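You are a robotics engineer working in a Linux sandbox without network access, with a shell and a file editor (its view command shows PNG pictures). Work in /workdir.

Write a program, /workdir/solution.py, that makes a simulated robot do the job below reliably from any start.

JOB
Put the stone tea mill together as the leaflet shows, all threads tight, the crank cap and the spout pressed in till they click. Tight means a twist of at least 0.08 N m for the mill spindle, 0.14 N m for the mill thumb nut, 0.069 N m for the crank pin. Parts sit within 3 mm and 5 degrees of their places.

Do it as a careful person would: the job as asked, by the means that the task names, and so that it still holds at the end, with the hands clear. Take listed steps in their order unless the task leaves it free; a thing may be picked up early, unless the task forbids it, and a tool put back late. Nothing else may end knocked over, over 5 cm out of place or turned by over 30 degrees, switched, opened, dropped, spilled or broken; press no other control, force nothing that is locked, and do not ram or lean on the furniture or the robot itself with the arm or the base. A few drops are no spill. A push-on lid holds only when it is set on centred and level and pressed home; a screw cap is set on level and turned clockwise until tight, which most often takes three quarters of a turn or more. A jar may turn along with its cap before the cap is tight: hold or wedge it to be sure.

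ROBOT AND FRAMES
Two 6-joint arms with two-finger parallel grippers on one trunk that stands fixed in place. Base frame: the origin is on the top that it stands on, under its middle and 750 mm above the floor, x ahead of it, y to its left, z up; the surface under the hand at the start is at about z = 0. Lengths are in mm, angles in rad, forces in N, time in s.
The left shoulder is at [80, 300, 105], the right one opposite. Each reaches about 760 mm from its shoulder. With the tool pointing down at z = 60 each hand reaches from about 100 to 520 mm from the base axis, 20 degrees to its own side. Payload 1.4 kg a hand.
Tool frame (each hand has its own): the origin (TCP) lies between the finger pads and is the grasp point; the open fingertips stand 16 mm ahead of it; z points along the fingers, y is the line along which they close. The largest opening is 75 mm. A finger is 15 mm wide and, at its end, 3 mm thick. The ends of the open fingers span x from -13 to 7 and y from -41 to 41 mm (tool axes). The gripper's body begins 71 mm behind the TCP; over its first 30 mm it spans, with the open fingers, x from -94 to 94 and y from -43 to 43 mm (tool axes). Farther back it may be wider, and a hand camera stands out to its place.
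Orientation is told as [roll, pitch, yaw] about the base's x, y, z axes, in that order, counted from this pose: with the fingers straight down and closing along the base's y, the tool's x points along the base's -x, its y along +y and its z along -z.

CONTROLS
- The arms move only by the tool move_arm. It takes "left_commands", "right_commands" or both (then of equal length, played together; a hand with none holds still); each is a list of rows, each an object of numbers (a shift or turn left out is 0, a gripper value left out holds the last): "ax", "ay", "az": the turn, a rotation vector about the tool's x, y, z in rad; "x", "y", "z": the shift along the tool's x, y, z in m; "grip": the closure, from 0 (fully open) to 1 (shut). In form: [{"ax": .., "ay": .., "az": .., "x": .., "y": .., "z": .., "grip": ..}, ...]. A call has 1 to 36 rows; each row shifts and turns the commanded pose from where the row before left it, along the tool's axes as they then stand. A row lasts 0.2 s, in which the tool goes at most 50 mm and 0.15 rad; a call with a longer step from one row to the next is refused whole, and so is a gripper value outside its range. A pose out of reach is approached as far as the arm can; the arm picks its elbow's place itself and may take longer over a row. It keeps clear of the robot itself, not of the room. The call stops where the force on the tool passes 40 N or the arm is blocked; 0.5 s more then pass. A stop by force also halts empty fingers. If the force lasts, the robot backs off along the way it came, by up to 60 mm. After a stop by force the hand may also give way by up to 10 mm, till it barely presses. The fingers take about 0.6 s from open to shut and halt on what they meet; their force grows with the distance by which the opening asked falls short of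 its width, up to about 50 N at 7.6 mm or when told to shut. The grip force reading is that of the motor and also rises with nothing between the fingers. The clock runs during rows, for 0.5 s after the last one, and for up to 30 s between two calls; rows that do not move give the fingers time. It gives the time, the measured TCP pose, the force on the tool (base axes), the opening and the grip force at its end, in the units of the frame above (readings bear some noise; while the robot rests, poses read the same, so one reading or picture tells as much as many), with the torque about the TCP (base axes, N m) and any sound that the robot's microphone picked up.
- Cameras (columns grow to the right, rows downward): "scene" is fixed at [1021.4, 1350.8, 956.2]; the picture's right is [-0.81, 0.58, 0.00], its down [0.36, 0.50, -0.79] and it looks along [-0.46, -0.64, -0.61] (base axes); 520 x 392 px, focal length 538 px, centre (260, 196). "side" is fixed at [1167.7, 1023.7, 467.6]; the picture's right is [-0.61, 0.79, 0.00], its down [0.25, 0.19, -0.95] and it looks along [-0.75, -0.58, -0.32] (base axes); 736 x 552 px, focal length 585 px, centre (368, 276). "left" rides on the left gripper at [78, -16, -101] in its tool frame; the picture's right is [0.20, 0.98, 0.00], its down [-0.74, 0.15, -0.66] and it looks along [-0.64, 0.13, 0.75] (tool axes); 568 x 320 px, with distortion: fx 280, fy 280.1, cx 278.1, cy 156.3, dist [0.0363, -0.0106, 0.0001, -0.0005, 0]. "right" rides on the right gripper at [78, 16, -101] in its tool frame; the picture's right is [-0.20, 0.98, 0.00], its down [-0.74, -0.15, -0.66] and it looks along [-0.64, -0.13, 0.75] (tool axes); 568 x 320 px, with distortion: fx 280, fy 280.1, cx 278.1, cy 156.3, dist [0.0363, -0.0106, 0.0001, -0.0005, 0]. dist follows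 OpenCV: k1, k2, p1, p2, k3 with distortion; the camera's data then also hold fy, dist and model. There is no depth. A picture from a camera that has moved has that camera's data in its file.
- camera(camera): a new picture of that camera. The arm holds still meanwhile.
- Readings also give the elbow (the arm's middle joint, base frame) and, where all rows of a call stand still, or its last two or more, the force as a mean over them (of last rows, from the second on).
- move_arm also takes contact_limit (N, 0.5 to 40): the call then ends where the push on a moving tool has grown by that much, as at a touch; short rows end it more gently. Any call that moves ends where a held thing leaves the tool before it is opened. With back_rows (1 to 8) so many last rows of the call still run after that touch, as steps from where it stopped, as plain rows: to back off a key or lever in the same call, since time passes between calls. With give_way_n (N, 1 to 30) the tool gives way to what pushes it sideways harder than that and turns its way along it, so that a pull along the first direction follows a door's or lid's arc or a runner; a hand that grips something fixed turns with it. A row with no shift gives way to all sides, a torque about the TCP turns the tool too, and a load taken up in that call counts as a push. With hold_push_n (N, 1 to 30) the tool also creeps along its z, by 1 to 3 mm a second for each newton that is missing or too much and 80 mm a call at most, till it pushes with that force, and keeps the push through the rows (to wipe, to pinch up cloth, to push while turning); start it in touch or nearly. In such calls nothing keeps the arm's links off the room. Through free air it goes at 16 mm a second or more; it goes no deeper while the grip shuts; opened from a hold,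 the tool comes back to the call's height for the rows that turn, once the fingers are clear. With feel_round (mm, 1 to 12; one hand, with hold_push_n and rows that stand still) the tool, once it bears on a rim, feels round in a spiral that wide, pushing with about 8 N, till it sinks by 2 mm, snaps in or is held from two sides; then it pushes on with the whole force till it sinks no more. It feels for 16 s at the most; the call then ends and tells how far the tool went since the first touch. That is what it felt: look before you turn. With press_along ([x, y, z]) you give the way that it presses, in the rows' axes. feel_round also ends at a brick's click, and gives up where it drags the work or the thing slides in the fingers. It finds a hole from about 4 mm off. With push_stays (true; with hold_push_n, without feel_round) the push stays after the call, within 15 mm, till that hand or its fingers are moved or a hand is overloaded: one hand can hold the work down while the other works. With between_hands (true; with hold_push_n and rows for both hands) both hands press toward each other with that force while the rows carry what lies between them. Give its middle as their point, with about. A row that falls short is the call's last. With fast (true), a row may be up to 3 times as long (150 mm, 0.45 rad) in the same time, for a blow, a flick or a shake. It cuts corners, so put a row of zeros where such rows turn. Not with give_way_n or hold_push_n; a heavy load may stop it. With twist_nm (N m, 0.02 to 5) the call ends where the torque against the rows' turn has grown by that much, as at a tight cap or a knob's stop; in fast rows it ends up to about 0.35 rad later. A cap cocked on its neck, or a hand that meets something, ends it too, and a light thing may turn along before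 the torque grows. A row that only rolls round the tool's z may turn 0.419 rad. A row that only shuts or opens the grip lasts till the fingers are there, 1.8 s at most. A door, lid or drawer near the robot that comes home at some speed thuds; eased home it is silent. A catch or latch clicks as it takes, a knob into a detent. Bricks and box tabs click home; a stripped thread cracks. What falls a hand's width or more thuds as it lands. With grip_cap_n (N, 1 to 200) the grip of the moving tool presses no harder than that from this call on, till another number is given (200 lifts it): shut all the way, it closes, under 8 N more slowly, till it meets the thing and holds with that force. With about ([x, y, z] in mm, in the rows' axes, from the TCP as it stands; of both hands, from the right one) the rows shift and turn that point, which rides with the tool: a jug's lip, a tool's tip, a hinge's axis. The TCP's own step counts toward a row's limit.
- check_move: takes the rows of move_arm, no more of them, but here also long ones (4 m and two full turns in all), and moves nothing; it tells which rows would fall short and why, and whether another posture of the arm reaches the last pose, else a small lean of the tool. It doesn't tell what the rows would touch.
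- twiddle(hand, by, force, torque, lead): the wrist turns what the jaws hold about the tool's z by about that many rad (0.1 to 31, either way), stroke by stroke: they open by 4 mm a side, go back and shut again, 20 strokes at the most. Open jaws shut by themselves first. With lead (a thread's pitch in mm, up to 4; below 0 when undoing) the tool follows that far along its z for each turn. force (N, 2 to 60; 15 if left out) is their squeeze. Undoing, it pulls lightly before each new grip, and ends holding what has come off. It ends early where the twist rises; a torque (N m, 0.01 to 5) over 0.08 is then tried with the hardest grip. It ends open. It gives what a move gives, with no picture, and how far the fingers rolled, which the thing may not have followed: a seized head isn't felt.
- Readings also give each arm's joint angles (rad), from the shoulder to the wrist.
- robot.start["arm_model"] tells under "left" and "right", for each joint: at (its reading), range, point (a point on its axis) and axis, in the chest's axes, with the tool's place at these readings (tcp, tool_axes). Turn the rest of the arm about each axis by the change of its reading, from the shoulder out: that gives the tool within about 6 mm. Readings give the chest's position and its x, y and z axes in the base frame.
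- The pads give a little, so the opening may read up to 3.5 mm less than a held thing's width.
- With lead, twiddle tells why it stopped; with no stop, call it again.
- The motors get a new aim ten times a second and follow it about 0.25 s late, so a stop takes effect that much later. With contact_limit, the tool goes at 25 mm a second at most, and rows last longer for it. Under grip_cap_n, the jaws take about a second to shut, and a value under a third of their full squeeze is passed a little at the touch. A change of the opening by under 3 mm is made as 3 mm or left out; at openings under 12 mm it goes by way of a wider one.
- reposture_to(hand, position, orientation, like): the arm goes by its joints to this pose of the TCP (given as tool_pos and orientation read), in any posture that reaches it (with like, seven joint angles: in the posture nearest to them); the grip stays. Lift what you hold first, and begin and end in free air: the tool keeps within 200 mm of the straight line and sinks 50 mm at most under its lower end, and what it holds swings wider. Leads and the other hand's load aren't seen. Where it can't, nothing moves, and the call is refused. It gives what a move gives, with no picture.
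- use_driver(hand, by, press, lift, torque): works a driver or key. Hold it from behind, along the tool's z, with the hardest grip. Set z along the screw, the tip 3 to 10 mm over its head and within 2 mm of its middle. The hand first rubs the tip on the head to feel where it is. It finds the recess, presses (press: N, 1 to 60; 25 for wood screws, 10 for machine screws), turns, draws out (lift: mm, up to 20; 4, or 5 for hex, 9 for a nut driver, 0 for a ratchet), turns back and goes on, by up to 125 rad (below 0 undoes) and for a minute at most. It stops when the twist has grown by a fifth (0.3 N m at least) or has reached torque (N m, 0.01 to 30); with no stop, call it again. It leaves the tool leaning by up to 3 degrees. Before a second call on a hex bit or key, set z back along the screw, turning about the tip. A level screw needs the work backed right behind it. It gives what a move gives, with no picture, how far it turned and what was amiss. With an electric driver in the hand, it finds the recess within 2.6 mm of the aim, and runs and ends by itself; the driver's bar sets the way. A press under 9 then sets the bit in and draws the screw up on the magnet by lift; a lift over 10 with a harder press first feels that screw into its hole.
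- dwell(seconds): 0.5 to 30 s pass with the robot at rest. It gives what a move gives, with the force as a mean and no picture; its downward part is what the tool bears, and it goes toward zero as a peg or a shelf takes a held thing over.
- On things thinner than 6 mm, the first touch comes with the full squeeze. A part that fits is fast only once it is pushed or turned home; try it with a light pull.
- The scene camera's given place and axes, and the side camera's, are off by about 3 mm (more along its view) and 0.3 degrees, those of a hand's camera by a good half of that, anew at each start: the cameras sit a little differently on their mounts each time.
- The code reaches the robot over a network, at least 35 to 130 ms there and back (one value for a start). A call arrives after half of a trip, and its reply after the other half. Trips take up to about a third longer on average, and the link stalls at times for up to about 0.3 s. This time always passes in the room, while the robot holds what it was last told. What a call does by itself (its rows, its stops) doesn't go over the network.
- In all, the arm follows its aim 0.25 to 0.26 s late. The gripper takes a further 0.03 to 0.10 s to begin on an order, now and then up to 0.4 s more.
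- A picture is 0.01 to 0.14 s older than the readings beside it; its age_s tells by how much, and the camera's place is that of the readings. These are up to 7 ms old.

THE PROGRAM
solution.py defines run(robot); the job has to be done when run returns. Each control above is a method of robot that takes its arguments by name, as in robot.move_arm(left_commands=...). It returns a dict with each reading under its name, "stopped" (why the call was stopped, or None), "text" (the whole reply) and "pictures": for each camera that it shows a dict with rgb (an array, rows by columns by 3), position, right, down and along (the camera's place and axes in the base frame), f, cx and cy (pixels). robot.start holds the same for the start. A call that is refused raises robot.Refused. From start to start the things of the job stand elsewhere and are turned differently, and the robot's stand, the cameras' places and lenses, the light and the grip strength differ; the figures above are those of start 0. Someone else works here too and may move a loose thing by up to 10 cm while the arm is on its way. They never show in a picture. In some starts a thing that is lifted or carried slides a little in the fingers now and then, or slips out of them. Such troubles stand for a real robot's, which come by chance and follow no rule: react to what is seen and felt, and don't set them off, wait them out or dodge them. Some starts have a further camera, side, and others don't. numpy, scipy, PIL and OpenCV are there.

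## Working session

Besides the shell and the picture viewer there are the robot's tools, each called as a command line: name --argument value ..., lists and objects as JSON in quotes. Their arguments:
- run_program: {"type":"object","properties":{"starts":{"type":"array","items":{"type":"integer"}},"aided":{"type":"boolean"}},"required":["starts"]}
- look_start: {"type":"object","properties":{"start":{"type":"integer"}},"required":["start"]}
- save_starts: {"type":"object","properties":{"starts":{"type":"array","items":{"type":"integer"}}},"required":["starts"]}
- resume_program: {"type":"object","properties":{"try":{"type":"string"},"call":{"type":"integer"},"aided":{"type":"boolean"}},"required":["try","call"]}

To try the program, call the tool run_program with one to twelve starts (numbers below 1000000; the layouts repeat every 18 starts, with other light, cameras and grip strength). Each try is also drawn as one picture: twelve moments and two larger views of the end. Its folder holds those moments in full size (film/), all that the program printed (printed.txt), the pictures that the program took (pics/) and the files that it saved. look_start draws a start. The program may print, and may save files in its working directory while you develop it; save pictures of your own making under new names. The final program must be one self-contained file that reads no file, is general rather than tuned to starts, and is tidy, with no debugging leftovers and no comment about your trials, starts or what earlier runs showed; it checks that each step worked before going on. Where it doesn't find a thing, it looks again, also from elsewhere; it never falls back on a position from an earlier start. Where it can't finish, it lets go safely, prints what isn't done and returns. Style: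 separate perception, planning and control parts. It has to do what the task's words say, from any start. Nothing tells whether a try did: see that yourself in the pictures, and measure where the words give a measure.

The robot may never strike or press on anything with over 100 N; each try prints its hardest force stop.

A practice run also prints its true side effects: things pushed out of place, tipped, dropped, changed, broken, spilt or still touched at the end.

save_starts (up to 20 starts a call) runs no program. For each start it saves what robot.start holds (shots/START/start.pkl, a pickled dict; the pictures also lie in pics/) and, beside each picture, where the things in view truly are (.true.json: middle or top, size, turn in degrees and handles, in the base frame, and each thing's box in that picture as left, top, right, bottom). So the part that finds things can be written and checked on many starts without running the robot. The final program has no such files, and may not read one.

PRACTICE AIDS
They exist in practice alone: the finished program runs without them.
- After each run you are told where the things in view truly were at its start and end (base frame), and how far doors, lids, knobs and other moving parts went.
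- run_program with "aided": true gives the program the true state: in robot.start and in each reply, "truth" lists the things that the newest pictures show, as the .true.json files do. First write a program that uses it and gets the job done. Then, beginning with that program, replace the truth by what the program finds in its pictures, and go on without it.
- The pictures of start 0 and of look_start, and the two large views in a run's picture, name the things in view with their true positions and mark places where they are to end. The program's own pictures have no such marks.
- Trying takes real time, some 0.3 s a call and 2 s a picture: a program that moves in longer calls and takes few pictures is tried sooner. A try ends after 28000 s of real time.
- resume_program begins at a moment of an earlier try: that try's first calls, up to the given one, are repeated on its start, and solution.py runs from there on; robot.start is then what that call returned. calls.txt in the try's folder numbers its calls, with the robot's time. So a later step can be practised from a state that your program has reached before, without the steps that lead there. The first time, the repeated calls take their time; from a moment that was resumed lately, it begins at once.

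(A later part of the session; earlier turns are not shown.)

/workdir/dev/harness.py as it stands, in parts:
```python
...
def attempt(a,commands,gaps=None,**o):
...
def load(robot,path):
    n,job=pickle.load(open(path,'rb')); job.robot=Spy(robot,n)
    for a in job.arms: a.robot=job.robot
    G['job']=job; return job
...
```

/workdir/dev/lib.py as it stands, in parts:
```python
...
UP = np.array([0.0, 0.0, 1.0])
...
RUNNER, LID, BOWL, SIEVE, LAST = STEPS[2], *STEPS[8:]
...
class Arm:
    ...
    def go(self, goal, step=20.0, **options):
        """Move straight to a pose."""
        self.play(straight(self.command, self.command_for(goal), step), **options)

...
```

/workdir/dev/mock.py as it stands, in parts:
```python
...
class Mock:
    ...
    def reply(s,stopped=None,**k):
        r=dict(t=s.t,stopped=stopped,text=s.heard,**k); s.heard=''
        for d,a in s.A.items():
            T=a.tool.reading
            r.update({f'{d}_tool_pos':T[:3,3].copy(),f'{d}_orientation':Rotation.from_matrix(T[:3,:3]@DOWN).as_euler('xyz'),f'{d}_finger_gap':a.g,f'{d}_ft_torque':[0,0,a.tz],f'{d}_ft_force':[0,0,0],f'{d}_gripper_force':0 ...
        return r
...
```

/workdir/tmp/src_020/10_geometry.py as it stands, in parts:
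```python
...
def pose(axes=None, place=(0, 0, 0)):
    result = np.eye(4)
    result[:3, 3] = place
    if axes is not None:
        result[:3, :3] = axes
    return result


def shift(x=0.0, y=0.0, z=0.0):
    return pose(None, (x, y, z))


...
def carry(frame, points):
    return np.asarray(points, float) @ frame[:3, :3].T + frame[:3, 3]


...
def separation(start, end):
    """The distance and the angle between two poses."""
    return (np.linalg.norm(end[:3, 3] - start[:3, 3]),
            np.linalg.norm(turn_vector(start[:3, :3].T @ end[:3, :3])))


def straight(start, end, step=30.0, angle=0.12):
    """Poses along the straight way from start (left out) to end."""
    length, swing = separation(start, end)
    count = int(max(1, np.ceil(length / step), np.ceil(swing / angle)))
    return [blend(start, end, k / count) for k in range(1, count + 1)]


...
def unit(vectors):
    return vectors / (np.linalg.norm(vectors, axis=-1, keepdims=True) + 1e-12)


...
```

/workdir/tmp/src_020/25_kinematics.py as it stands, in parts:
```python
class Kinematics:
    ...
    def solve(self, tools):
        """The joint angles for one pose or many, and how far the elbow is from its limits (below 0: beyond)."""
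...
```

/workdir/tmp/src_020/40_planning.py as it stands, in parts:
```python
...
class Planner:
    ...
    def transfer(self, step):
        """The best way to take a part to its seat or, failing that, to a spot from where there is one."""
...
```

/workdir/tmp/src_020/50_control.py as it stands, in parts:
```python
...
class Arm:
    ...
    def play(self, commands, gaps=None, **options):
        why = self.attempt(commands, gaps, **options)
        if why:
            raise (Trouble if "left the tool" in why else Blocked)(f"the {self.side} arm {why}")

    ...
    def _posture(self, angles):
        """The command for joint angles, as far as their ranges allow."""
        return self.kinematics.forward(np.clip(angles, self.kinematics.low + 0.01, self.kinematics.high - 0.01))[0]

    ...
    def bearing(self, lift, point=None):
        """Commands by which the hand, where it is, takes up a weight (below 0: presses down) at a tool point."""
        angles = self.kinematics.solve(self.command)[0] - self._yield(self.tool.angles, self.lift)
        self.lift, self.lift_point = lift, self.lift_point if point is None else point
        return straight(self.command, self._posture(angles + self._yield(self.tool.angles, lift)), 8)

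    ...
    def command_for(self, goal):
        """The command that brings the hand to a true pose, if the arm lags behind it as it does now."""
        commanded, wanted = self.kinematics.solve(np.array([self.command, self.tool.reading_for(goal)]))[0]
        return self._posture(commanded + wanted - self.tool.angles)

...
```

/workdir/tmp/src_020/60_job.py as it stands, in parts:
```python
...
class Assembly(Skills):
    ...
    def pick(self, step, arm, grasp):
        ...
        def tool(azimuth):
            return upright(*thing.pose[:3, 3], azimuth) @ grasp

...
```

```bash
cd /workdir; cat src/35_finding.py; sed -n 1,200p src/20_models.py
```

```text
def tint(colours):
    """Redness, greenness and brightness, on a scale on which the exposure is a mere shift."""
    red, green, blue = np.moveaxis(np.log(np.asarray(colours, np.float32) + 10), -1, 0)
    return np.stack([red - blue, green - (red + blue) / 2, (red + green + blue) / 3], -1)


def likeness(colours, wanted):
    wanted = tint(wanted)
    misses = (tint(colours) - wanted) / (0.25 * np.abs(wanted) * (1, 0.6, 0) + (0.1, 0.03, 0.35))
    return 1 / (1 + (misses ** 2).sum(-1) / 6) ** 2


class Finder:
    """Finds things anywhere in a picture: patches of their colour are tried with their edges."""

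    LARGE = (("leaflet",), ("mill base",), ("peg board",), ("paper cup", "other paper cup"))
    LEVELS = (0, 10, 17.4, 68.2, 100, 131.1)
    YAWS = np.arange(-180, 180, 15) * DEG
    CELLS = np.moveaxis(np.mgrid[80:500:5.0, -800:800:5.0, :1][..., 0], 0, -1)
    LIKELY, CERTAIN, CERTAIN_IF_LARGE = 0.5, 0.68, 0.8
    LOOK_ALIKES = {"powder sieve": 0.16}  # its rim fits the bowl's, too

    def __init__(self, scene, fixtures):
        self.scene, self.fixtures, self.scores = scene, np.array(fixtures), {}
        self.stands = list(fixtures)
        self.dark, self.sightings = np.zeros((2, *self.CELLS.shape[:2]), np.float32)

    def scan(self, view):
        """Fit the things that are sure to a picture, and search it for all others, the large ones first."""
        scene = self.scene
        sure = [thing for thing in scene.in_view(view) if thing.trust == Thing.SURE and not thing.rides_on(Tool)]
        for thing in self.missed(view, scene.observe(view, sure, 0.5)):
            thing.trust = Thing.SIGHTED
        small = [name for name in PATCHES if name not in sum(self.LARGE, ())]
        for names in (*self.LARGE, small):
            things = [scene[name] for name in names]
            for thing in things:
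                if thing.trust == Thing.LOST:
                    self._try_haunts(view, thing)
            self._search(view, [thing for thing in things if thing.trust < Thing.SURE])
        if scene["crank"].trust < Thing.SURE and not scene["crank"].lost:
            self._find_crank(view)
        self._note_gaps(view)
        self.stands += [point[:2] for thing in scene.found if thing.trust == Thing.SURE and not thing.parent
                        for point in carry(thing.pose, thing.outline[thing.outline[:, 2] < 5])]

    def missed(self, view, shares):
        """Of the things on the table that were fitted to a picture, those that it should show but doesn't."""
        return [thing for thing, share in shares.items()
                if share < 0.2 and not thing.parent and self.shown(view, thing) > 0.95]

    def on_table(self, places):
        """Which places lie among those on which something has been seen to stand."""
        return Delaunay(self.stands).find_simplex(places[:, :2]) >= 0

    def flaws(self, places):
        """How likely the table is, round each place, to have a gap that a small part could fall into."""
        flaws = cv2.blur((self.dark + 0.05) / (self.sightings + 0.5), (17, 17))
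        rows, columns = np.round((places - self.CELLS[0, 0])[:, :2] / 5).astype(int).T
        return flaws[rows.clip(0, len(flaws) - 1), columns.clip(0, flaws.shape[1] - 1)]

    def _note_gaps(self, view):
        camera = view.camera.pose
        shown = view.covers(camera, self.CELLS)
        shown[shown] = self.scene.open_to(camera[:3, 3], self.CELLS[shown], tolerance=3)
        brightness = (40 * tint(view.read(view.pixels(camera, self.CELLS)))[..., 2]).astype(np.uint8)
        self.dark += shown & (brightness + 16.0 < cv2.medianBlur(brightness, 15))
        self.sightings += shown

    def _try_haunts(self, view, thing):
        before = self.scene.state
        for host, local in thing.haunts:
            if not host.lost:
                thing.put(host, local, spread(1, 2, 0.02, 0.03 * (thing.name in TURNED)))
                thing.trust = Thing.SURE
                if self.shown(view, thing) > 0.5 and self._sharp(view, thing):
                    share = self.scene.observe(view, [thing], 0).get(thing, 0)
                    if share * self._colour_fit(view, thing) ** 0.2 > self.LIKELY:
                        return
                self.scene.state = before

    def _find_crank(self, view):
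        """Try the runner at every turn."""
        scene, runner, crank = self.scene, self.scene["runner stone"], self.scene["crank"]
        before, fits = scene.state, []
        for swing in np.arange(-180, 180, 10) * DEG:
            runner.loosen(spread(0, 0, 0, 0.05), twist=np.r_[0, 0, 0, 0, 0, swing])
            if self.shown(view, crank) > 0.4:
                shares = scene.observe(view, scene.family(crank), 0)
                fits.append((np.mean(list(shares.values()) or [0]), scene.state))
            scene.state = before
        share, state = max(fits, key=lambda fit: fit[0], default=(0, before))
        if share >= self.CERTAIN and self._sharp(view, runner):
            scene.state, crank.trust = state, Thing.SURE

    def _search(self, view, things):
        """Let the things compete for the places at which the picture shows one of them. A thing that was
        sighted before keeps its pose, unless the picture shows it better or shows that it isn't there."""
        former = {thing: thing.pose for thing in things if thing.trust}
        expected = [thing for thing in former if self._sharp(view, thing) and self.shown(view, thing) > 0.9]
        for thing in things:
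            thing.trust = Thing.LOST
        claims = [(0, thing, None, False) for thing in former if thing not in expected]
        for thing in things:
            for rest in thing.rests[:1] if thing.anchor is None else thing.rests:
                for score, frame, certain in self._matches(view, thing, rest, former.get(thing)):
                    stays = thing in former and separation(former[thing], frame)[0] < 50
                    better = (thing not in former or thing in expected or score > self.scores.get(thing, 0)
                              or stays and certain)
                    if better or stays:
                        claims.append((score + 0.01 * (thing in former) * (1 if stays else -1), thing,
                                       frame if better else None, better and certain))
        for score, thing, frame, certain in sorted(claims, key=lambda claim: -claim[0]):
            if thing.trust == Thing.LOST and self._vacant(thing, thing.pose if frame is None else frame):
                if frame is not None:
                    self.scores[thing] = score
                    self._adopt(view, thing, frame)
                thing.trust = Thing.SURE if certain else Thing.SIGHTED

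    def _adopt(self, view, thing, frame):
        """Take a thing to be at this pose and fit it there. Return how well the picture bears that out."""
        thing.trust = Thing.LOST
        raised = carry(frame, thing.corners)[:, 2].min() > 2
        support = self.scene.ground(carry(frame, [thing.middle]))[1][0] if raised else None
        thing.lay(frame, 20, 0.1)
        thing.trust, family = Thing.SIGHTED, self.scene.family(thing)
        shares = self.scene.observe(view, [thing], 0, near=True)
        if len(family) > 1:
            shares.update(self.scene.observe(view, family, 0, near=True))
        if support:
            thing.hand_to(support, np.zeros(6))
        if thing not in shares or self.shown(view, thing) < 0.6:
            return 0.0
        own = min(shares[thing], self._hold(view, thing) + 0.25)
        riders = [shares[rider] for rider in family[1:] if rider in shares] + [0.3] * (len(shares) < len(family))
        return (own + np.mean(riders or own)) / 2 * self._colour_fit(view, thing) ** min(0.3, 12 / thing.size)

    def _hold(self, view, thing):
        """How firmly the matched edges pin a thing down, against the slide or turn that they resist least."""
        edges = self.scene.edges(view, [thing])[thing]
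        moves = adjoint(shift(*carry(thing.pose, thing.middle))) * (1, 1, 1, 1, 1, 2 / thing.size)
        round_ = isinstance(thing.shape[0], Lathe) and not thing.fallen
        return edges.hold(edges.matched(view), moves[:, (0, 1) if round_ else (0, 1, 5)]) if len(edges) else 0.0

    def shown(self, view, thing):
        """The share of a thing that lies open in the picture."""
        camera, points = view.camera.pose, carry(thing.pose, (3 * thing.corners + thing.middle) / 4)
        return np.mean(view.covers(camera, points)
                       & self.scene.open_to(camera[:3, 3], points, self.scene.family(thing)))

    @staticmethod
    def _sharp(view, thing):
        scale = view.focal[0] / np.linalg.norm(carry(thing.pose, thing.middle) - view.camera.pose[:3, 3])
        return scale > 0.48 or scale * thing.size > 35

    @staticmethod
    def _colour_fit(view, thing):
        colour, middle, radius = thing.patch(thing.rest)
        points = carry(thing.pose, np.mgrid[-3:4, -3:4, -1:2].reshape(3, -1).T * radius / 4 + middle)
        camera = view.camera.pose
        fits = likeness(view.read(view.pixels(camera, points[None]))[0], colour)[view.covers(camera, points)]
        return np.percentile(fits, 65) if len(fits) else 0.0

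    def _vacant(self, thing, frame):
        points = carry(frame, 0.6 * thing.corners + 0.4 * thing.middle)
        return (np.linalg.norm(frame[:2, 3] - self.fixtures, axis=1).min() > 70
                and all(other.distance(points).min() > -3 for other in self.scene.found))

    def _patches(self, view, thing, rest):
        """Where the picture shows the patch of a thing that lies in this way; the clearest first."""
        colour, middle, radius = thing.patch(rest)
        height = carry(rest, middle)[2]
        step, camera = max(radius / (8 if thing.name in CORES else 4), 3), view.camera.pose
        grid = np.mgrid[-60 - radius:700 + radius:step, -1050:1050:step, height:height + 1]
        grid = np.moveaxis(grid[..., 0], 0, -1)
        colours, covered = view.read(view.pixels(camera, grid)), view.covers(camera, grid)
        responses = []
        for wanted, size in [(colour, radius)] + ([CORES[thing.name]] if thing.name in CORES else []):
            like = (likeness(colours, wanted) * covered).astype(np.float32)
            inner, outer = (cv2.GaussianBlur(like, (0, 0), width * size / step) for width in (0.55, 1.4))
            responses.append(np.maximum(inner - 0.8 * outer, 0))
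        response = np.prod(responses, 0) ** (1 / len(responses)) * thing.nearness(grid)
        peaks = (response == cv2.dilate(response, np.ones((5, 5)))) & (response > 0.06)
        eye, levels = camera[:3, 3], np.array([0] if thing.anchor is None else self.LEVELS)
        rays = grid[peaks][np.argsort(-response[peaks])[:40], None] - eye
        places = (eye + rays * (1 - levels / (eye[2] - height))[:, None]).reshape(-1, 3)
        borne = np.abs(self.scene.ground(places)[0] + height - places[:, 2]) < 2
        return places[borne & self.scene.open_to(eye, places, tolerance=radius)]

    def _slide(self, view, thing, rest, frame, size, reach):
        """Slide a thing's edges over the picture, shrunk till the thing's radius is some size pixels, by up to
        reach times that radius. Return the best score and the pose that goes with it."""
        camera, middle = view.camera.pose, carry(frame, thing.middle)
        radius = thing.size * view.focal[0] / np.linalg.norm(middle - camera[:3, 3])
        level = max(0, round(np.log2(radius / size)))
        shape = thing.looks(rest) + (SHAPES["crank"] if thing.name == "runner stone" else [])
        edges = Edges(view, camera, shape, frame, [(shape, frame)], spacing=2.5 * 2 ** level)
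        if len(edges) < 12:
            return 0.0, frame
        reach = int(reach * radius / 2 ** level) + 2
        scores = cv2.GaussianBlur(edges.scores(view, reach, 70, level), (0, 0), 0.6)
        offset = (np.array(np.unravel_index(scores.argmax(), scores.shape))[::-1] - reach) * 2 ** level
        ray = camera[:3, :3] @ view.rays(view.pixels(camera, middle) + offset)[0]
        return scores.max(), shift(*camera[:3, 3] + ray * (middle[2] - camera[2, 3]) / ray[2] - middle) @ frame

    def _matches(self, view, thing, rest, former):
        """Poses at which the picture shows the thing, lying in this way, each with a score and with whether
        it is beyond doubt."""
        fallen, patch = rest is not thing.rests[0], carry(rest, thing.patch(rest)[1])
        yaws, swings, count = [0], [0], 10
        if fallen or thing.name in TURNED:
            yaws, swings, count = self.YAWS, np.linspace(-7, 7, 5) * DEG, 5
        frames = [upright(*place, yaw) @ shift(*-patch) @ rest
                  for place in self._patches(view, thing, rest)[:count] for yaw in yaws]
        if former is not None and former[2, :3] @ rest[2, :3] > 0.8:
            frames.append(former)
        slide, before, matches = partial(self._slide, view, thing, rest), self.scene.state, []
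        rough = sorted((slide(frame, 16, 0.6) for frame in frames), key=lambda match: -match[0])
        for frame in itertools.islice((frame for score, frame in rough if score and self._vacant(thing, frame)), 4):
            outline, frame = max((slide(frame @ inverse(rest) @ upright(yaw=swing) @ rest, 40, 0.1)
                                  for swing in swings), key=lambda match: match[0])
            fit = self._adopt(view, thing, frame) - 0.25 * (1 - thing.nearness(frame[:3, 3]))
            fit -= 0.4 * max(0.5 - outline, 0)
            if fit >= self.LIKELY:
                score = fit + 0.4 * (max(outline, 0.5) - 0.7) - 0.07 * fallen - self.LOOK_ALIKES.get(thing.name, 0)
                certain = fit >= (self.CERTAIN_IF_LARGE if thing.size > 100 else self.CERTAIN)
                matches.append((score, frame, certain and self._sharp(view, thing)))
            self.scene.state = before
        return matches
# ======================================================================================================
# What the things look like. Each stands on its origin; the mill's origin is under its axis, +x to the bowl.
# ======================================================================================================

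STONE, WOOD, BRASS, STEEL = (165, 172, 178), (225, 180, 120), (215, 170, 55), (200, 203, 210)
COPPER, CLAY, ROSEWOOD, CHINA = (205, 105, 50), (175, 105, 90), (150, 80, 70), (205, 208, 200)
BAMBOO, BLACK, PAPER, TABLE = (200, 185, 105), (30, 30, 33), (225, 225, 220), (75, 68, 58)
GLINT = (235, 238, 242)
SPOUT = "bamboo spout"


def spout_wall(side):
    outline = ((-32.5, 0), (32.5, 0), (32.5, 4), (13.7, 18), (-32.5, 18))
    return Hull(BAMBOO, [(x, side * y, z) for y in (8, 11) for x, z in outline],
                ((2, 3), (3, 4), (4, 0), (5, 6), (6, 7), (7, 8), (8, 9), (9, 5), (4, 9)))


SHAPES = {
    "mill base": [
        box(WOOD, (-85, 165), (-82, 82), (0, 17.4)),
        Lathe(STONE, [(52, 17.4), (52, 56), (77.5, 62.5), (77.5, 79.6), (70.1, 79.6), (67.4, 68.2), (47.8, 68.2)],
              rings=[0, 2, 3, 4, 5, 6], sides=[0, 2], gap=0.3, tints={5: (130, 135, 140)}),
        Lathe(STONE, [(47.8, 68.2), (47.8, 100), (0, 100)], rings=[1]),
        Lathe(STEEL, [(1.85, 100), (1.85, 110.2), (0, 110.2)], rings=[1], tints={1: (225, 228, 235)}, shiny=True),
        Lathe((175, 135, 85), [(21.3, 17.45), (0, 17.45)], at=(124, 0)),
        box(STONE, (77.5, 87.7), (-13.6, 13.6), (55, 63.3), TOP_LINES[:3])],
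    "peg board": [box(WOOD, (-62.3, 62.3), (-97.2, 97.2), (0, 10))],
    "mill spindle": [
        Lathe(STEEL, [(6.85, 0), (6.85, 45), (3, 45), (3, 59.3), (0, 59.3)], rings=[0, 1, 3],
              tints={0: (140, 115, 85), 2: (125, 128, 135)}, shiny=True)],
    "brass sleeve": [
        Lathe(BRASS, [(10.75, 0), (10.75, 39.8), (7.6, 39.8), (7.6, 0)], rings=[0, 1, 2],
              tints={0: (170, 105, 25), 2: (60, 30, 8)}, shiny=True)],
    "runner stone": [
        Lathe(STONE, [(48, 0), (48, 29.1), (46.3, 31.1), (21.3, 31.1)], rings=[0, 1]),
        Lathe(BRASS, [(21.3, 31.1), (21.3, 46), (16.65, 46), (16.65, 31.1), (11.3, 31.1), (11.3, 46), (8.2, 46),
                      (8.2, 0)], rings=[0, 1, 2, 5, 6], sides=[0],
              tints={0: (130, 110, 45), 2: (40, 30, 8), 3: (40, 30, 8), 4: (60, 48, 15), 6: (40, 30, 8)})],
    "crank": [
        box(WOOD, (-93, -47), (-11.7, 11.7), (8.7, 24),
            ((4, 5), (6, 7), (7, 4), (0, 1), (2, 3), (3, 0), (0, 4), (3, 7))),
        Lathe(STEEL, [(1.9, 24), (1.9, 35), (0, 35)], rings=[1], at=(-80.6, 0), tints={1: (235, 238, 245)},
              shiny=True)],
    "mill thumb nut": [
        Lathe(BRASS, [(8.7, 0), (8.7, 5.1), (13, 5.1), (13, 16.3), (11.1, 17), (0, 17)], rings=[0, 2, 3], sides=[0, 2],
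              tints=dict(enumerate([(160, 100, 20)] * 3 + [(215, 175, 60)] * 2)))],
    "crank pin": [
        Lathe(STEEL, [(9, 0), (9, 12.3), (5.9, 12.3), (5.9, 56.1), (3, 56.1), (3, 65.1), (0, 65.1)],
              tints={0: (140, 115, 85), 2: (140, 115, 85), 4: (130, 115, 100)}, shiny=True)],
    "crank grip": [
        Lathe(ROSEWOOD, [(11.8, 0), (11.8, 44), (6.4, 44), (6.4, 0)], rings=[0, 1, 2], tints={2: (35, 18, 15)})],
    "crank cap": [
        Lathe(BLACK, [(9.8, 0), (9.8, 10.6), (8.5, 13.6), (5.1, 15.4), (0, 16)], tints=dict.fromkeys(range(4), BLACK))],
    "copper hopper": [
        Lathe(COPPER, [(25.4, 0), (25.4, 14.3), (30, 30.8), (30, 50), (26.6, 50), (22.6, 0)], rings=[0, 3, 4],
              tints={4: (55, 18, 6)})],
    "hopper lid": [
        Lathe(CLAY, [(26, 0), (26, 7), (30, 7), (30, 12.5), (8, 14.4), (8, 21), (9.8, 21), (9.8, 31), (8.3, 33.2),
                     (0, 33.2)], rings=[2, 3, 4, 7, 8], sides=[2, 4, 6])],
    "powder bowl": [
        Lathe(CHINA, [(19.3, 0), (19.3, 8), (23.5, 9), (27.3, 15.5), (29, 23), (29, 34), (25.6, 34), (25, 18), (17, 9),
                      (0, 9)], rings=[0, 2, 3, 4, 5, 6], sides=[0, 2, 3, 4],
              tints={6: (130, 132, 125), 7: (140, 142, 135), 8: (150, 152, 145)})],
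    "powder sieve": [
        Lathe(STEEL, [(24, 0), (24, 6), (29, 6), (29, 18), (26.1, 18), (26.1, 9), (21, 9), (21, 3), (0, 3)],
              rings=[2, 3, 4], sides=[2], tints={0: (60, 60, 62), 2: (70, 68, 68), 4: (130, 133, 140)}, shiny=True)],
    SPOUT: [spout_wall(1), spout_wall(-1), box((165, 150, 85), (-32.5, 32.5), (-8, 8), (0, 4.3), ((5, 6), (7, 4)))],
    "paper cup": [Lathe(PAPER, [(30, 0), (46.2, 147.5), (45, 147.5), (28, 6), (0, 6)], rings=[0, 1],
                        tints={2: (165, 165, 158)})],
    "leaflet": [Hull(PAPER, [(x, y + back, z) for back in (0, 3) for x, y, z in
                             ((-210.5, -96.5, 4), (210.5, -96.5, 4), (210.5, 53, 266), (-210.5, 53, 266))],
                     ((0, 1), (1, 2), (2, 3), (3, 0)))],
}

# The patch by which a thing is spotted: its colour in the pictures, its middle and its radius.
# A core is a smaller patch of another colour within it.
PATCHES = {
    "leaflet": ((195, 203, 205), (0, -25, 130), 110), "mill base": ((205, 178, 135), (105, 0, 17), 55),
    "peg board": ((205, 178, 135), (0, 0, 10), 60), "runner stone": ((172, 182, 192), (0, 0, 36), 48),
    "paper cup": ((160, 168, 165), (0, 0, 100), 38), "copper hopper": ((72, 35, 14), (0, 0, 33), 25),
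    "hopper lid": ((170, 123, 109), (0, 0, 14), 25), "powder bowl": ((165, 176, 177), (0, 0, 25), 24),
    "powder sieve": ((150, 164, 176), (0, 0, 13), 24), SPOUT: ((160, 153, 110), (0, 0, 10), 11),
    "mill spindle": ((148, 128, 98), (0, 0, 25), 7), "brass sleeve": ((155, 115, 55), (0, 0, 22), 10),
    "mill thumb nut": ((215, 196, 116), (0, 0, 12), 10), "crank pin": ((157, 140, 113), (0, 0, 28), 7),
    "crank grip": ((115, 78, 60), (0, 0, 24), 11), "crank cap": ((70, 72, 75), (0, 0, 9), 8)}
CORES = {"runner stone": ((170, 156, 97), 19)}
SHAPES["other paper cup"], PATCHES["other paper cup"] = SHAPES["paper cup"], PATCHES["paper cup"]

BYSTANDERS = ("leaflet", "paper cup", "other paper cup")
TURNED = ("leaflet", "mill base", "peg board", "runner stone", SPOUT)
# For the parts that can fall over: their colour in the pictures then, and the turns by which they do, in degrees.
FALLS = {"mill spindle": ((200, 205, 212), (0, 90, 0)), "brass sleeve": ((205, 185, 100), (0, 90, 0)),
         "mill thumb nut": ((190, 170, 100), (0, 90, 0)), "crank pin": ((200, 205, 212), (0, 94, 0)),
         "crank grip": ((175, 115, 97), (0, 90, 0)), "crank cap": ((42, 42, 43), (0, 90, 0)),
         "copper hopper": ((210, 145, 92), (0, 82, 0)), SPOUT: ((154, 136, 84), (90, 0, 0), (-90, 0, 0))}
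# Lying steel mirrors the table on its flanks and shows only as a bright band; rosewood stands out only by its hue.
LYING_LOOKS = {
    "mill spindle": [Lathe(STEEL, [(4, 0), (4, 45), (2.2, 45), (2.2, 59.3), (0, 59.3)], rings=[0, 1, 3],
                           tints=dict(enumerate([GLINT] + [(125, 128, 135)] * 3)))],
    "crank pin": [Lathe(STEEL, [(5.3, 0), (5.3, 12), (3.5, 12), (3.5, 56), (2.1, 56), (2.1, 65), (0, 65)],
                        rings=[0, 5], tints=dict.fromkeys(range(6), GLINT))],
    "crank grip": [Lathe(ROSEWOOD, [(11.8, 0), (11.8, 44), (0, 44)], tints=dict.fromkeys(range(2), (92, 50, 64)))]}
PEGS = {"brass sleeve": (34, 68, 10), "crank grip": (34, 0, 10), "crank cap": (34, -68, 10),
        "mill spindle": (-34, 68, 10), "crank pin": (-34, 0, 10), "mill thumb nut": (-34, -68, 10)}

# A finger's sections from the tip back, in the tool's frame: z, the span in x, the thickness.
FINGER = np.array([(15.2, -4.3, 6.3, 2.4), (12, -7.7, 7.2, 2.6), (-2, -19.4, 7.1, 5.2), (-12, -26.1, 7.1, 6.9),
                   (-30, -38.7, 7.7, 13.8), (-52, -88, 7.2, 23.5), (-62, -88, 7.2, 23.5)])
FULL_GAP = 75.0


def finger_shape(gap):
    """The open fingers as their own camera sees them."""
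    def section(side, z, back, front, thickness):
        return [(x, side * (gap / 2 + y), z) for x, y in ((back, 0), (front, 0), (front, thickness), (back, 1))]

    return [Hull(BLACK, section(side, *FINGER[k]) + section(side, *FINGER[k + 1]),
                 [(2, 6)] + [(0, 4)] * (k < 4) + [(0, 1), (1, 2)] * (k == 0))
            for side in (1, -1) for k in range(5)]


def hand_shape(gap, margin=1.5):
    """What the hand hides from its own camera."""
    def section(side, z, back, front, thickness):
        return [(x, side * (gap / 2 + y), z + margin) for x in (back - margin, front + margin)
                for y in (-margin, thickness + margin)]

    return [box(BLACK, (-90, 22), (-70, 70), (-90, -61), ())] + [
        Hull(BLACK, section(side, *near) + section(side, *far))
        for side in (1, -1) for near, far in zip(FINGER[[0, 1, 3, 4, 5]], FINGER[[1, 3, 4, 5, 6]])]


def hand_spheres(gap, mount):
    """The room that a hand takes up, as rows of x, y, z and radius in the tool's frame."""
    camera = mount @ shift(z=-13)
    spheres = [(*camera[:3, 3], 15), (58, 0, -114, 12), (38, 0, -117, 12), (15, 0, -120, 16)]
    spheres += [(*carry(camera, corner), 7) for corner in itertools.product((-7.5, 7.5), repeat=3)]
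    spheres += [(x, y, -80, 24) for x in (-72, -44, -14) for y in (-40, 0, 40)]
    spheres += [(-44, 0, z, 40) for z in (-115, -145)]
    for z in (15.2, 9, 2, -6, -14, -22, -30, -41, -52):
        back, front, thickness = (np.interp(-z, -FINGER[:, 0], column) for column in FINGER.T[1:])
        spheres += [(x, side * (gap / 2 + y), z, -3 * (z > 5)) for side in (1, -1) for y in (0, thickness)
                    for x in np.linspace(back, front, 2 + int((front - back) / 18))]
    return np.array(spheres, float)
```

```bash
cd /workdir; cat > solution.py <<'E'
import sys; sys.path.insert(0,'/workdir/dev')
from harness import *
def run(robot):
    job=load(robot,'/workdir/runs/019_start78/s1.state'); G['step']=RUNNER
    def lift(step,arm):
        thing=job.scene[step.name]
        arm.tool.load=step.weight/6
        start,taut=arm.pose,arm.bearing(step.weight,carry(thing.local,(0,0,thing.middle[2])))
        arm.play(taut+straight(taut[-1],shift(z=16)@taut[-1],4))
        for k in range(8):
            print('cmd',arm.kinematics.solve(arm.command),'meas',arm.tool.angles,'p',arm.pose[:3,3],'lag',separation(arm.command,arm.tool.reading))
            why=arm.attempt(straight(arm.command,arm.command_for(shift(z=6)@arm.pose),4))
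            if why: print(arm.reply['text']); break
        print(arm.kinematics.low,arm.kinematics.high)
        raise SystemExit
    job.lift=lift
    t=job.planner.transfer(RUNNER)
    try: job.pick(RUNNER,t.arm,t.grasp)
    except SystemExit: pass
E
```

```text
(no output)
```

resume_program --try "019_start78" --call 159 --aided true

```text
start 78: the program ran to its end; ended at 324 s after 17 calls; force stops 0; side effects: mill runner is still touched; picture: runs/020_start78/film.png
truly, at the start (base frame, mm): mill base middle [304.0, 593.0, 55.0], turned 92.0 degrees; brass sleeve middle [286.0, 411.0, 30.0], turned 84.0 degrees; runner stone middle [461.0, 833.0, 23.0], turned -69.0 degrees; crank grip middle [354.0, 404.0, 32.0], turned 84.0 degrees; copper hopper middle [91.0, 676.0, 25.0], turned 54.0 degrees; hopper lid middle [169.0, 817.0, 17.0], turned 93.0 degrees; powder bowl middle [430.0, 214.0, 17.0], turned 99.0 degrees; powder sieve middle [318.0, 237.0, 9.0], turned 88.0 degrees; mill spindle middle [279.0, 344.0, 40.0], turned 84.0 degrees; mill thumb nut middle [414.0, 330.0, 18.0], turned 84.0 degrees; crank pin middle [347.0, 337.0, 43.0], turned 84.0 degrees; crank cap middle [421.0, 397.0, 18.0], turned 84.0 degrees; bamboo spout middle [448.0, 583.0, 9.0], turned 126.0 degrees; paper cup middle [388.0, -192.0, 73.0], turned 100.0 degrees; peg board middle [350.0, 370.0, 10.0], turned 84.0 degrees; paper cup middle [397.0, 47.0, 73.0], turned 102.0 degrees
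truly, at the end (base frame, mm): mill base middle [304.0, 593.0, 55.0], turned 92.0 degrees; brass sleeve middle [306.0, 553.0, 120.0], turned 107.0 degrees; runner stone middle [462.0, 834.0, 86.0], turned -69.0 degrees; crank grip middle [353.0, 404.0, 32.0], turned 84.0 degrees; copper hopper middle [91.0, 676.0, 25.0], turned 54.0 degrees; hopper lid middle [169.0, 817.0, 17.0], turned 93.0 degrees; powder bowl middle [430.0, 214.0, 17.0], turned 99.0 degrees; powder sieve middle [318.0, 237.0, 9.0], turned 88.0 degrees; mill spindle middle [306.0, 553.0, 130.0], turned 107.0 degrees; mill thumb nut middle [414.0, 330.0, 18.0], turned 84.0 degrees; crank pin middle [346.0, 336.0, 43.0], turned 84.0 degrees; crank cap middle [421.0, 397.0, 18.0], turned 84.0 degrees; bamboo spout middle [448.0, 583.0, 9.0], turned 126.0 degrees; paper cup middle [388.0, -192.0, 73.0], turned 100.0 degrees
cmd (array([-0.86,  0.89,  0.93,  0.16,  1.8 ,  0.19]), np.float64(0.6907910502029144)) meas [-0.86  0.93  0.96  0.27  1.8   0.19] p [466.45 812.95  63.68] lag (np.float64(65.00838422996048), np.float64(0.17999938625173106))
cmd (array([-0.86,  0.89,  0.91,  0.18,  1.8 ,  0.19]), np.float64(0.6556462186468245)) meas [-0.86  0.93  0.94  0.29  1.8   0.19] p [466.94 813.42  68.68] lag (np.float64(65.59219977370957), np.float64(0.17998418729983376))
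cmd (array([-0.86,  0.88,  0.89,  0.2 ,  1.8 ,  0.19]), np.float64(0.6190802462165128)) meas [-0.86  0.93  0.92  0.31  1.8   0.19] p [467.95 811.7   71.85] lag (np.float64(68.37041205074395), np.float64(0.18711388906173235))
cmd (array([-0.86,  0.88,  0.87,  0.23,  1.8 ,  0.19]), np.float64(0.5814073105771719)) meas [-0.86  0.93  0.89  0.34  1.79  0.19] p [467.05 813.72  80.09] lag (np.float64(65.77698538757969), np.float64(0.18186084644248987))
cmd (array([-0.86,  0.88,  0.85,  0.25,  1.8 ,  0.19]), np.float64(0.5415567379647824)) meas [-0.86  0.93  0.87  0.36  1.8   0.2 ] p [466.61 812.79  85.24] lag (np.float64(66.7709986609853), np.float64(0.1860036559828743))
cmd (array([-0.86,  0.88,  0.83,  0.27,  1.8 ,  0.19]), np.float64(0.5004301507275968)) meas [-0.86  0.93  0.84  0.39  1.8   0.2 ] p [466.52 813.49  93.02] lag (np.float64(64.78202273450934), np.float64(0.18410781129702206))
cmd (array([-0.86,  0.88,  0.8 ,  0.3 ,  1.8 ,  0.19]), np.float64(0.45691981138129745)) meas [-0.86  0.93  0.82  0.41  1.79  0.19] p [467.23 813.7  100.86] lag (np.float64(62.646168243540984), np.float64(0.17750628707233745))
cmd (array([-0.86,  0.89,  0.77,  0.32,  1.8 ,  0.19]), np.float64(0.4119762069845191)) meas [-0.86  0.93  0.79  0.44  1.8   0.2 ] p [466.83 813.99 108.16] lag (np.float64(61.28505424943088), np.float64(0.17658564581421549))
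[-2.58 -1.54  0.03 -1.54  0.03 -2.06] [3.02 2.06 3.05 1.54 3.11 2.06]
```

```bash
cd /workdir; cat > solution.py <<'E'
import sys; sys.path.insert(0,'/workdir/dev')
from harness import *
def run(robot):
    job=load(robot,'/workdir/runs/019_start78/s1.state'); G['step']=RUNNER
    def lift(step,arm):
        thing=job.scene[step.name]
        arm.tool.load=step.weight/6
        start,taut=arm.pose,arm.bearing(step.weight,carry(thing.local,(0,0,thing.middle[2])))
        arm.play(taut+straight(taut[-1],shift(z=16)@taut[-1],4))
        low=arm.pose
        for pace in (8,12,16,20,26,40):
            t0=arm.reply['t']
            why=arm.attempt(straight(arm.command,arm.command_for(shift(z=39)@low),pace))
            print(pace,'t',arm.reply['t']-t0,'cmd',arm.kinematics.solve(arm.command),'meas',arm.tool.angles,'p',arm.pose[:3,3],'lag',separation(arm.command,arm.tool.reading))
            if why: print(arm.reply['text']); break
            arm.go(low,8)
        raise SystemExit
    job.lift=lift
    t=job.planner.transfer(RUNNER)
    try: job.pick(RUNNER,t.arm,t.grasp)
    except SystemExit: pass
E
```

```text
(no output)
```

resume_program --try "019_start78" --call 159 --aided true

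```text
start 78: the program ran to its end; ended at 332 s after 21 calls; force stops 0; side effects: mill runner is still touched; picture: runs/021_start78/film.png
truly, at the start (base frame, mm): mill base middle [304.0, 593.0, 55.0], turned 92.0 degrees; brass sleeve middle [286.0, 411.0, 30.0], turned 84.0 degrees; runner stone middle [461.0, 833.0, 23.0], turned -69.0 degrees; crank grip middle [354.0, 404.0, 32.0], turned 84.0 degrees; copper hopper middle [91.0, 676.0, 25.0], turned 54.0 degrees; hopper lid middle [169.0, 817.0, 17.0], turned 93.0 degrees; powder bowl middle [430.0, 214.0, 17.0], turned 99.0 degrees; powder sieve middle [318.0, 237.0, 9.0], turned 88.0 degrees; mill spindle middle [279.0, 344.0, 40.0], turned 84.0 degrees; mill thumb nut middle [414.0, 330.0, 18.0], turned 84.0 degrees; crank pin middle [347.0, 337.0, 43.0], turned 84.0 degrees; crank cap middle [421.0, 397.0, 18.0], turned 84.0 degrees; bamboo spout middle [448.0, 583.0, 9.0], turned 126.0 degrees; paper cup middle [388.0, -192.0, 73.0], turned 100.0 degrees; peg board middle [350.0, 370.0, 10.0], turned 84.0 degrees; paper cup middle [397.0, 47.0, 73.0], turned 102.0 degrees
truly, at the end (base frame, mm): mill base middle [304.0, 593.0, 55.0], turned 92.0 degrees; brass sleeve middle [306.0, 553.0, 120.0], turned 107.0 degrees; runner stone middle [460.0, 833.0, 37.0], turned -69.0 degrees; crank grip middle [353.0, 404.0, 32.0], turned 84.0 degrees; copper hopper middle [91.0, 676.0, 25.0], turned 54.0 degrees; hopper lid middle [169.0, 817.0, 17.0], turned 93.0 degrees; powder bowl middle [430.0, 214.0, 17.0], turned 99.0 degrees; powder sieve middle [318.0, 237.0, 9.0], turned 88.0 degrees; mill spindle middle [306.0, 553.0, 130.0], turned 107.0 degrees; mill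 thumb nut middle [414.0, 330.0, 18.0], turned 84.0 degrees; crank pin middle [346.0, 336.0, 43.0], turned 84.0 degrees; crank cap middle [421.0, 397.0, 18.0], turned 84.0 degrees; bamboo spout middle [448.0, 583.0, 9.0], turned 126.0 degrees; paper cup middle [388.0, -192.0, 73.0], turned 100.0 degrees
8 t 1.5 cmd (array([-0.86,  0.88,  0.79,  0.3 ,  1.8 ,  0.18]), np.float64(0.44394436075955745)) meas [-0.86  0.93  0.82  0.4   1.8   0.19] p [467.59 813.84 100.05] lag (np.float64(65.3833640683311), np.float64(0.1769645986103995))
12 t 1.1999999999999886 cmd (array([-0.86,  0.88,  0.8 ,  0.3 ,  1.8 ,  0.19]), np.float64(0.4610836745897342)) meas [-0.86  0.93  0.84  0.39  1.8   0.19] p [468.4  812.19  95.42] lag (np.float64(66.73641165239005), np.float64(0.17853524591445685))
16 t 0.8999999999999773 cmd (array([-0.86,  0.88,  0.82,  0.28,  1.8 ,  0.18]), np.float64(0.4823800798717469)) meas [-0.87  0.93  0.84  0.39  1.79  0.19] p [466.08 815.1   93.54] lag (np.float64(66.35001948974134), np.float64(0.1785956995033316))
20 t 1.0 cmd (array([-0.85,  0.88,  0.8 ,  0.29,  1.81,  0.19]), np.float64(0.4617036374565081)) meas [-0.86  0.93  0.83  0.39  1.79  0.19] p [467.18 814.22  96.94] lag (np.float64(68.93752160479814), np.float64(0.1824531723146805))
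26 t 1.0 cmd (array([-0.85,  0.88,  0.79,  0.3 ,  1.81,  0.19]), np.float64(0.44474003615033963)) meas [-0.86  0.93  0.82  0.4   1.8   0.19] p [468.14 814.52 101.8 ] lag (np.float64(66.73678351077645), np.float64(0.1769728286793295))
40 t 0.7999999999999545 cmd (array([-0.85,  0.88,  0.8 ,  0.3 ,  1.8 ,  0.19]), np.float64(0.45260471502670985)) meas [-0.86  0.93  0.83  0.39  1.8   0.19] p [468.29 814.43 100.11] lag (np.float64(65.41939953984878), np.float64(0.17182467419454853))
```

```bash
cd /workdir; cat > solution.py <<'E'
import sys; sys.path.insert(0,'/workdir/dev')
from harness import *
def run(robot):
    job=load(robot,'/workdir/runs/019_start78/s1.state'); G['step']=RUNNER
    def lift(step,arm):
        thing=job.scene[step.name]
        arm.tool.load=step.weight/6
        start,taut=arm.pose,arm.bearing(step.weight,carry(thing.local,(0,0,thing.middle[2])))
        arm.play(taut+straight(taut[-1],shift(z=16)@taut[-1],4))
        low=arm.pose; out=unit(np.r_[low[:2,3]-arm.kinematics.base,0])
        for k in range(14):
            t0=arm.reply['t']
            if k<4: why=arm.attempt(straight(arm.command,arm.command_for(shift(*out*8*(k+1)+UP*8)@low),10))
            else:
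                a=arm.kinematics.solve(arm.command)[0]+np.r_[0,-0.008,0,0,0,0]*(k%2)+np.r_[0,0,0,-0.02,0,0]*(1-k%2)
                why=arm.attempt(straight(arm.command,arm._posture(a),10))
            print(k,'t %.1f'%(arm.reply['t']-t0),'cmd',arm.kinematics.solve(arm.command)[0],'meas',arm.tool.angles,'p',arm.pose[:3,3],'lag %.1f %.3f'%separation(arm.command,arm.tool.reading))
            if why: print(arm.reply['text']); break
        raise SystemExit
    job.lift=lift
    t=job.planner.transfer(RUNNER)
    try: job.pick(RUNNER,t.arm,t.grasp)
    except SystemExit: pass
E
sed -n 1,30p runs/019_start78/printed.txt | cut -c1-200; grep -n "pick.lift\|lift.go" runs/018_start60/log.txt | head -8 | cut -c1-200
```

```text
TROUBLE runner stone | the left arm stopped in row 2 (left hand): the arm was blocked; the commanded pose is now the measured one | call 169 in inner.bring.pick.lift.go
   in recover: the left arm stopped in row 12 (left hand): the arm was blocked; the commanded pose is now the measured one
TROUBLE runner stone | the runner stone has slipped | call 174 in inner.bring.set_on.look
TROUBLE runner stone | the runner stone has slipped | call 179 in inner.bring.set_on.look
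TROUBLE runner stone | the runner stone has slipped | call 184 in inner.bring.set_on.look
TROUBLE runner stone | the runner stone has slipped | call 189 in inner.bring.set_on.look
TROUBLE runner stone | the runner stone has slipped | call 195 in inner.bring.set_on.look
TROUBLE runner stone | the runner stone has slipped | call 200 in inner.bring.set_on.look
TROUBLE runner stone | the runner stone has slipped | call 205 in inner.bring.set_on.look
TROUBLE runner stone | the runner stone has slipped | call 210 in inner.bring.set_on.look
TROUBLE runner stone | the runner stone has slipped | call 215 in inner.bring.set_on.look
TROUBLE runner stone | the runner stone has slipped | call 221 in inner.bring.set_on.look
TROUBLE runner stone | the runner stone has slipped | call 226 in inner.bring.set_on.look
TROUBLE runner stone | the runner stone has slipped | call 231 in inner.bring.set_on.look
Stopped at the runner stone: the runner stone has slipped.
Not fitted: runner stone, mill thumb nut, crank pin, crank grip, crank cap, copper hopper, hopper lid, powder bowl, powder sieve, bamboo spout.
30:  34   90.9 l pick.lift            n5  p(271,346,55) lag(-3.0,0.4,-3.3) F(0,-1,-3) Tz0.02 g13.3/37  
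31:  35   91.7 l lift.go              n1  p(274,346,74) lag(-2.8,-0.3,-3.5) F(-1,-0,-2) Tz-0.02 g13.3/37  
148: 143  287.5 l pick.lift            n5  p(278,413,53) lag(-0.6,-1.4,-2.9) F(1,-0,-1) Tz-0.01 g21.2/30  
149: 144  288.6 l lift.go              n1  p(279,415,70) lag(-1.4,-0.9,-3.8) F(-0,-0,-3) Tz0.03 g21.2/30  
188: 173  323.8 l pick.lift            n13 p(466,811,58) lag(-14.3,-16.0,-65.4) F(-1,-1,-7) Tz0.00 g42.5/55  
189: 174  324.8 l lift.go              n2  p(467,812,82) lag(-12.1,-13.2,-70.9) F(-1,-1,-7) Tz-0.02 g42.5/55  
```

resume_program --try "019_start78" --call 159 --aided true

```text
start 78: the program ran to its end; ended at 322 s after 15 calls; force stops 0; side effects: mill runner is still touched; picture: runs/022_start78/film.png
truly, at the start (base frame, mm): mill base middle [304.0, 593.0, 55.0], turned 92.0 degrees; brass sleeve middle [286.0, 411.0, 30.0], turned 84.0 degrees; runner stone middle [461.0, 833.0, 23.0], turned -69.0 degrees; crank grip middle [354.0, 404.0, 32.0], turned 84.0 degrees; copper hopper middle [91.0, 676.0, 25.0], turned 54.0 degrees; hopper lid middle [169.0, 817.0, 17.0], turned 93.0 degrees; powder bowl middle [430.0, 214.0, 17.0], turned 99.0 degrees; powder sieve middle [318.0, 237.0, 9.0], turned 88.0 degrees; mill spindle middle [279.0, 344.0, 40.0], turned 84.0 degrees; mill thumb nut middle [414.0, 330.0, 18.0], turned 84.0 degrees; crank pin middle [347.0, 337.0, 43.0], turned 84.0 degrees; crank cap middle [421.0, 397.0, 18.0], turned 84.0 degrees; bamboo spout middle [448.0, 583.0, 9.0], turned 126.0 degrees; paper cup middle [388.0, -192.0, 73.0], turned 100.0 degrees; peg board middle [350.0, 370.0, 10.0], turned 84.0 degrees; paper cup middle [397.0, 47.0, 73.0], turned 102.0 degrees
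truly, at the end (base frame, mm): mill base middle [304.0, 593.0, 55.0], turned 92.0 degrees; brass sleeve middle [306.0, 553.0, 120.0], turned 107.0 degrees; runner stone middle [476.0, 850.0, 23.0], turned -70.0 degrees; crank grip middle [353.0, 404.0, 32.0], turned 84.0 degrees; copper hopper middle [91.0, 676.0, 25.0], turned 54.0 degrees; hopper lid middle [169.0, 817.0, 17.0], turned 93.0 degrees; powder bowl middle [430.0, 214.0, 17.0], turned 99.0 degrees; powder sieve middle [318.0, 237.0, 9.0], turned 88.0 degrees; mill spindle middle [306.0, 553.0, 130.0], turned 107.0 degrees; mill thumb nut middle [414.0, 330.0, 18.0], turned 84.0 degrees; crank pin middle [346.0, 336.0, 43.0], turned 84.0 degrees; crank cap middle [421.0, 397.0, 18.0], turned 84.0 degrees; bamboo spout middle [448.0, 583.0, 9.0], turned 126.0 degrees; paper cup middle [388.0, -192.0, 73.0], turned 100.0 degrees
0 t 0.9 cmd [-0.86  0.93  0.82  0.23  1.8   0.19] meas [-0.86  0.97  0.85  0.33  1.79  0.19] p [472.65 819.91  74.89] lag 62.3 0.174
1 t 0.8 cmd [-0.86  0.99  0.71  0.28  1.8   0.19] meas [-0.86  1.03  0.74  0.38  1.79  0.19] p [477.08 826.38  72.15] lag 63.8 0.174
2 t 0.8 cmd [-0.86  1.06  0.57  0.35  1.79  0.18] meas [-0.86  1.1   0.62  0.44  1.79  0.19] p [482.6  831.    73.14] lag 64.5 0.174
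3 t 0.9 cmd [-0.86  1.19  0.31  0.48  1.79  0.18] meas [-0.87  1.22  0.38  0.56  1.79  0.19] p [485.68 839.55  72.95] lag 64.7 0.174
4 t 0.8 cmd [-0.86  1.19  0.31  0.46  1.79  0.18] meas [-0.87  1.25  0.31  0.58  1.79  0.19] p [487.71 841.31  74.83] lag 66.7 0.183
5 t 1.2 cmd [-0.87  1.25  0.35  0.62  1.78  0.19] meas [-0.87  1.25  0.35  0.62  1.78  0.19] p [482.49 832.12  54.61] lag 0.0 0.000
t: 321.9
left_tool_pos: [482.1, 836.0, 64.6]
left_orientation: [-0.054, -0.943, 1.19]
left_ft_force: [-1.5, -1.6, -2.0]
left_ft_torque: [-0.02, -0.13, -0.06]
left_finger_gap: 42.2
left_gripper_force: 55.5
left_joint angles: [-0.866, 1.248, 0.0, 0.349, 0.618, 1.778, 0.194]
left_elbow: [235.0, 505.9, 189.0]
right_tool_pos: [333.1, -401.0, 330.0]
right_orientation: [0.016, -0.88, -0.363]
right_ft_force: [0.3, 0.5, 0.2]
right_ft_torque: [-0.05, -0.04, 0.0]
right_finger_gap: 75.0
right_gripper_force: 0.0
right_joint angles: [-0.361, -0.309, 0.0, 1.431, 1.141, 1.559, 0.002]
right_elbow: [4.0, -278.9, 355.9]
left joints allow a turn about the tool's z of: [0.0, -1.745]
chest position: [-0.2, 0.0, 105.0]
chest axes: [[1.0, 0.0, 0.0], [0.0, 1.0, -0.0001], [0.0, 0.0001, 1.0]]
stops so far: 1
stopped in row 1 (left hand): the arm was blocked; the commanded pose is now the measured one
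```

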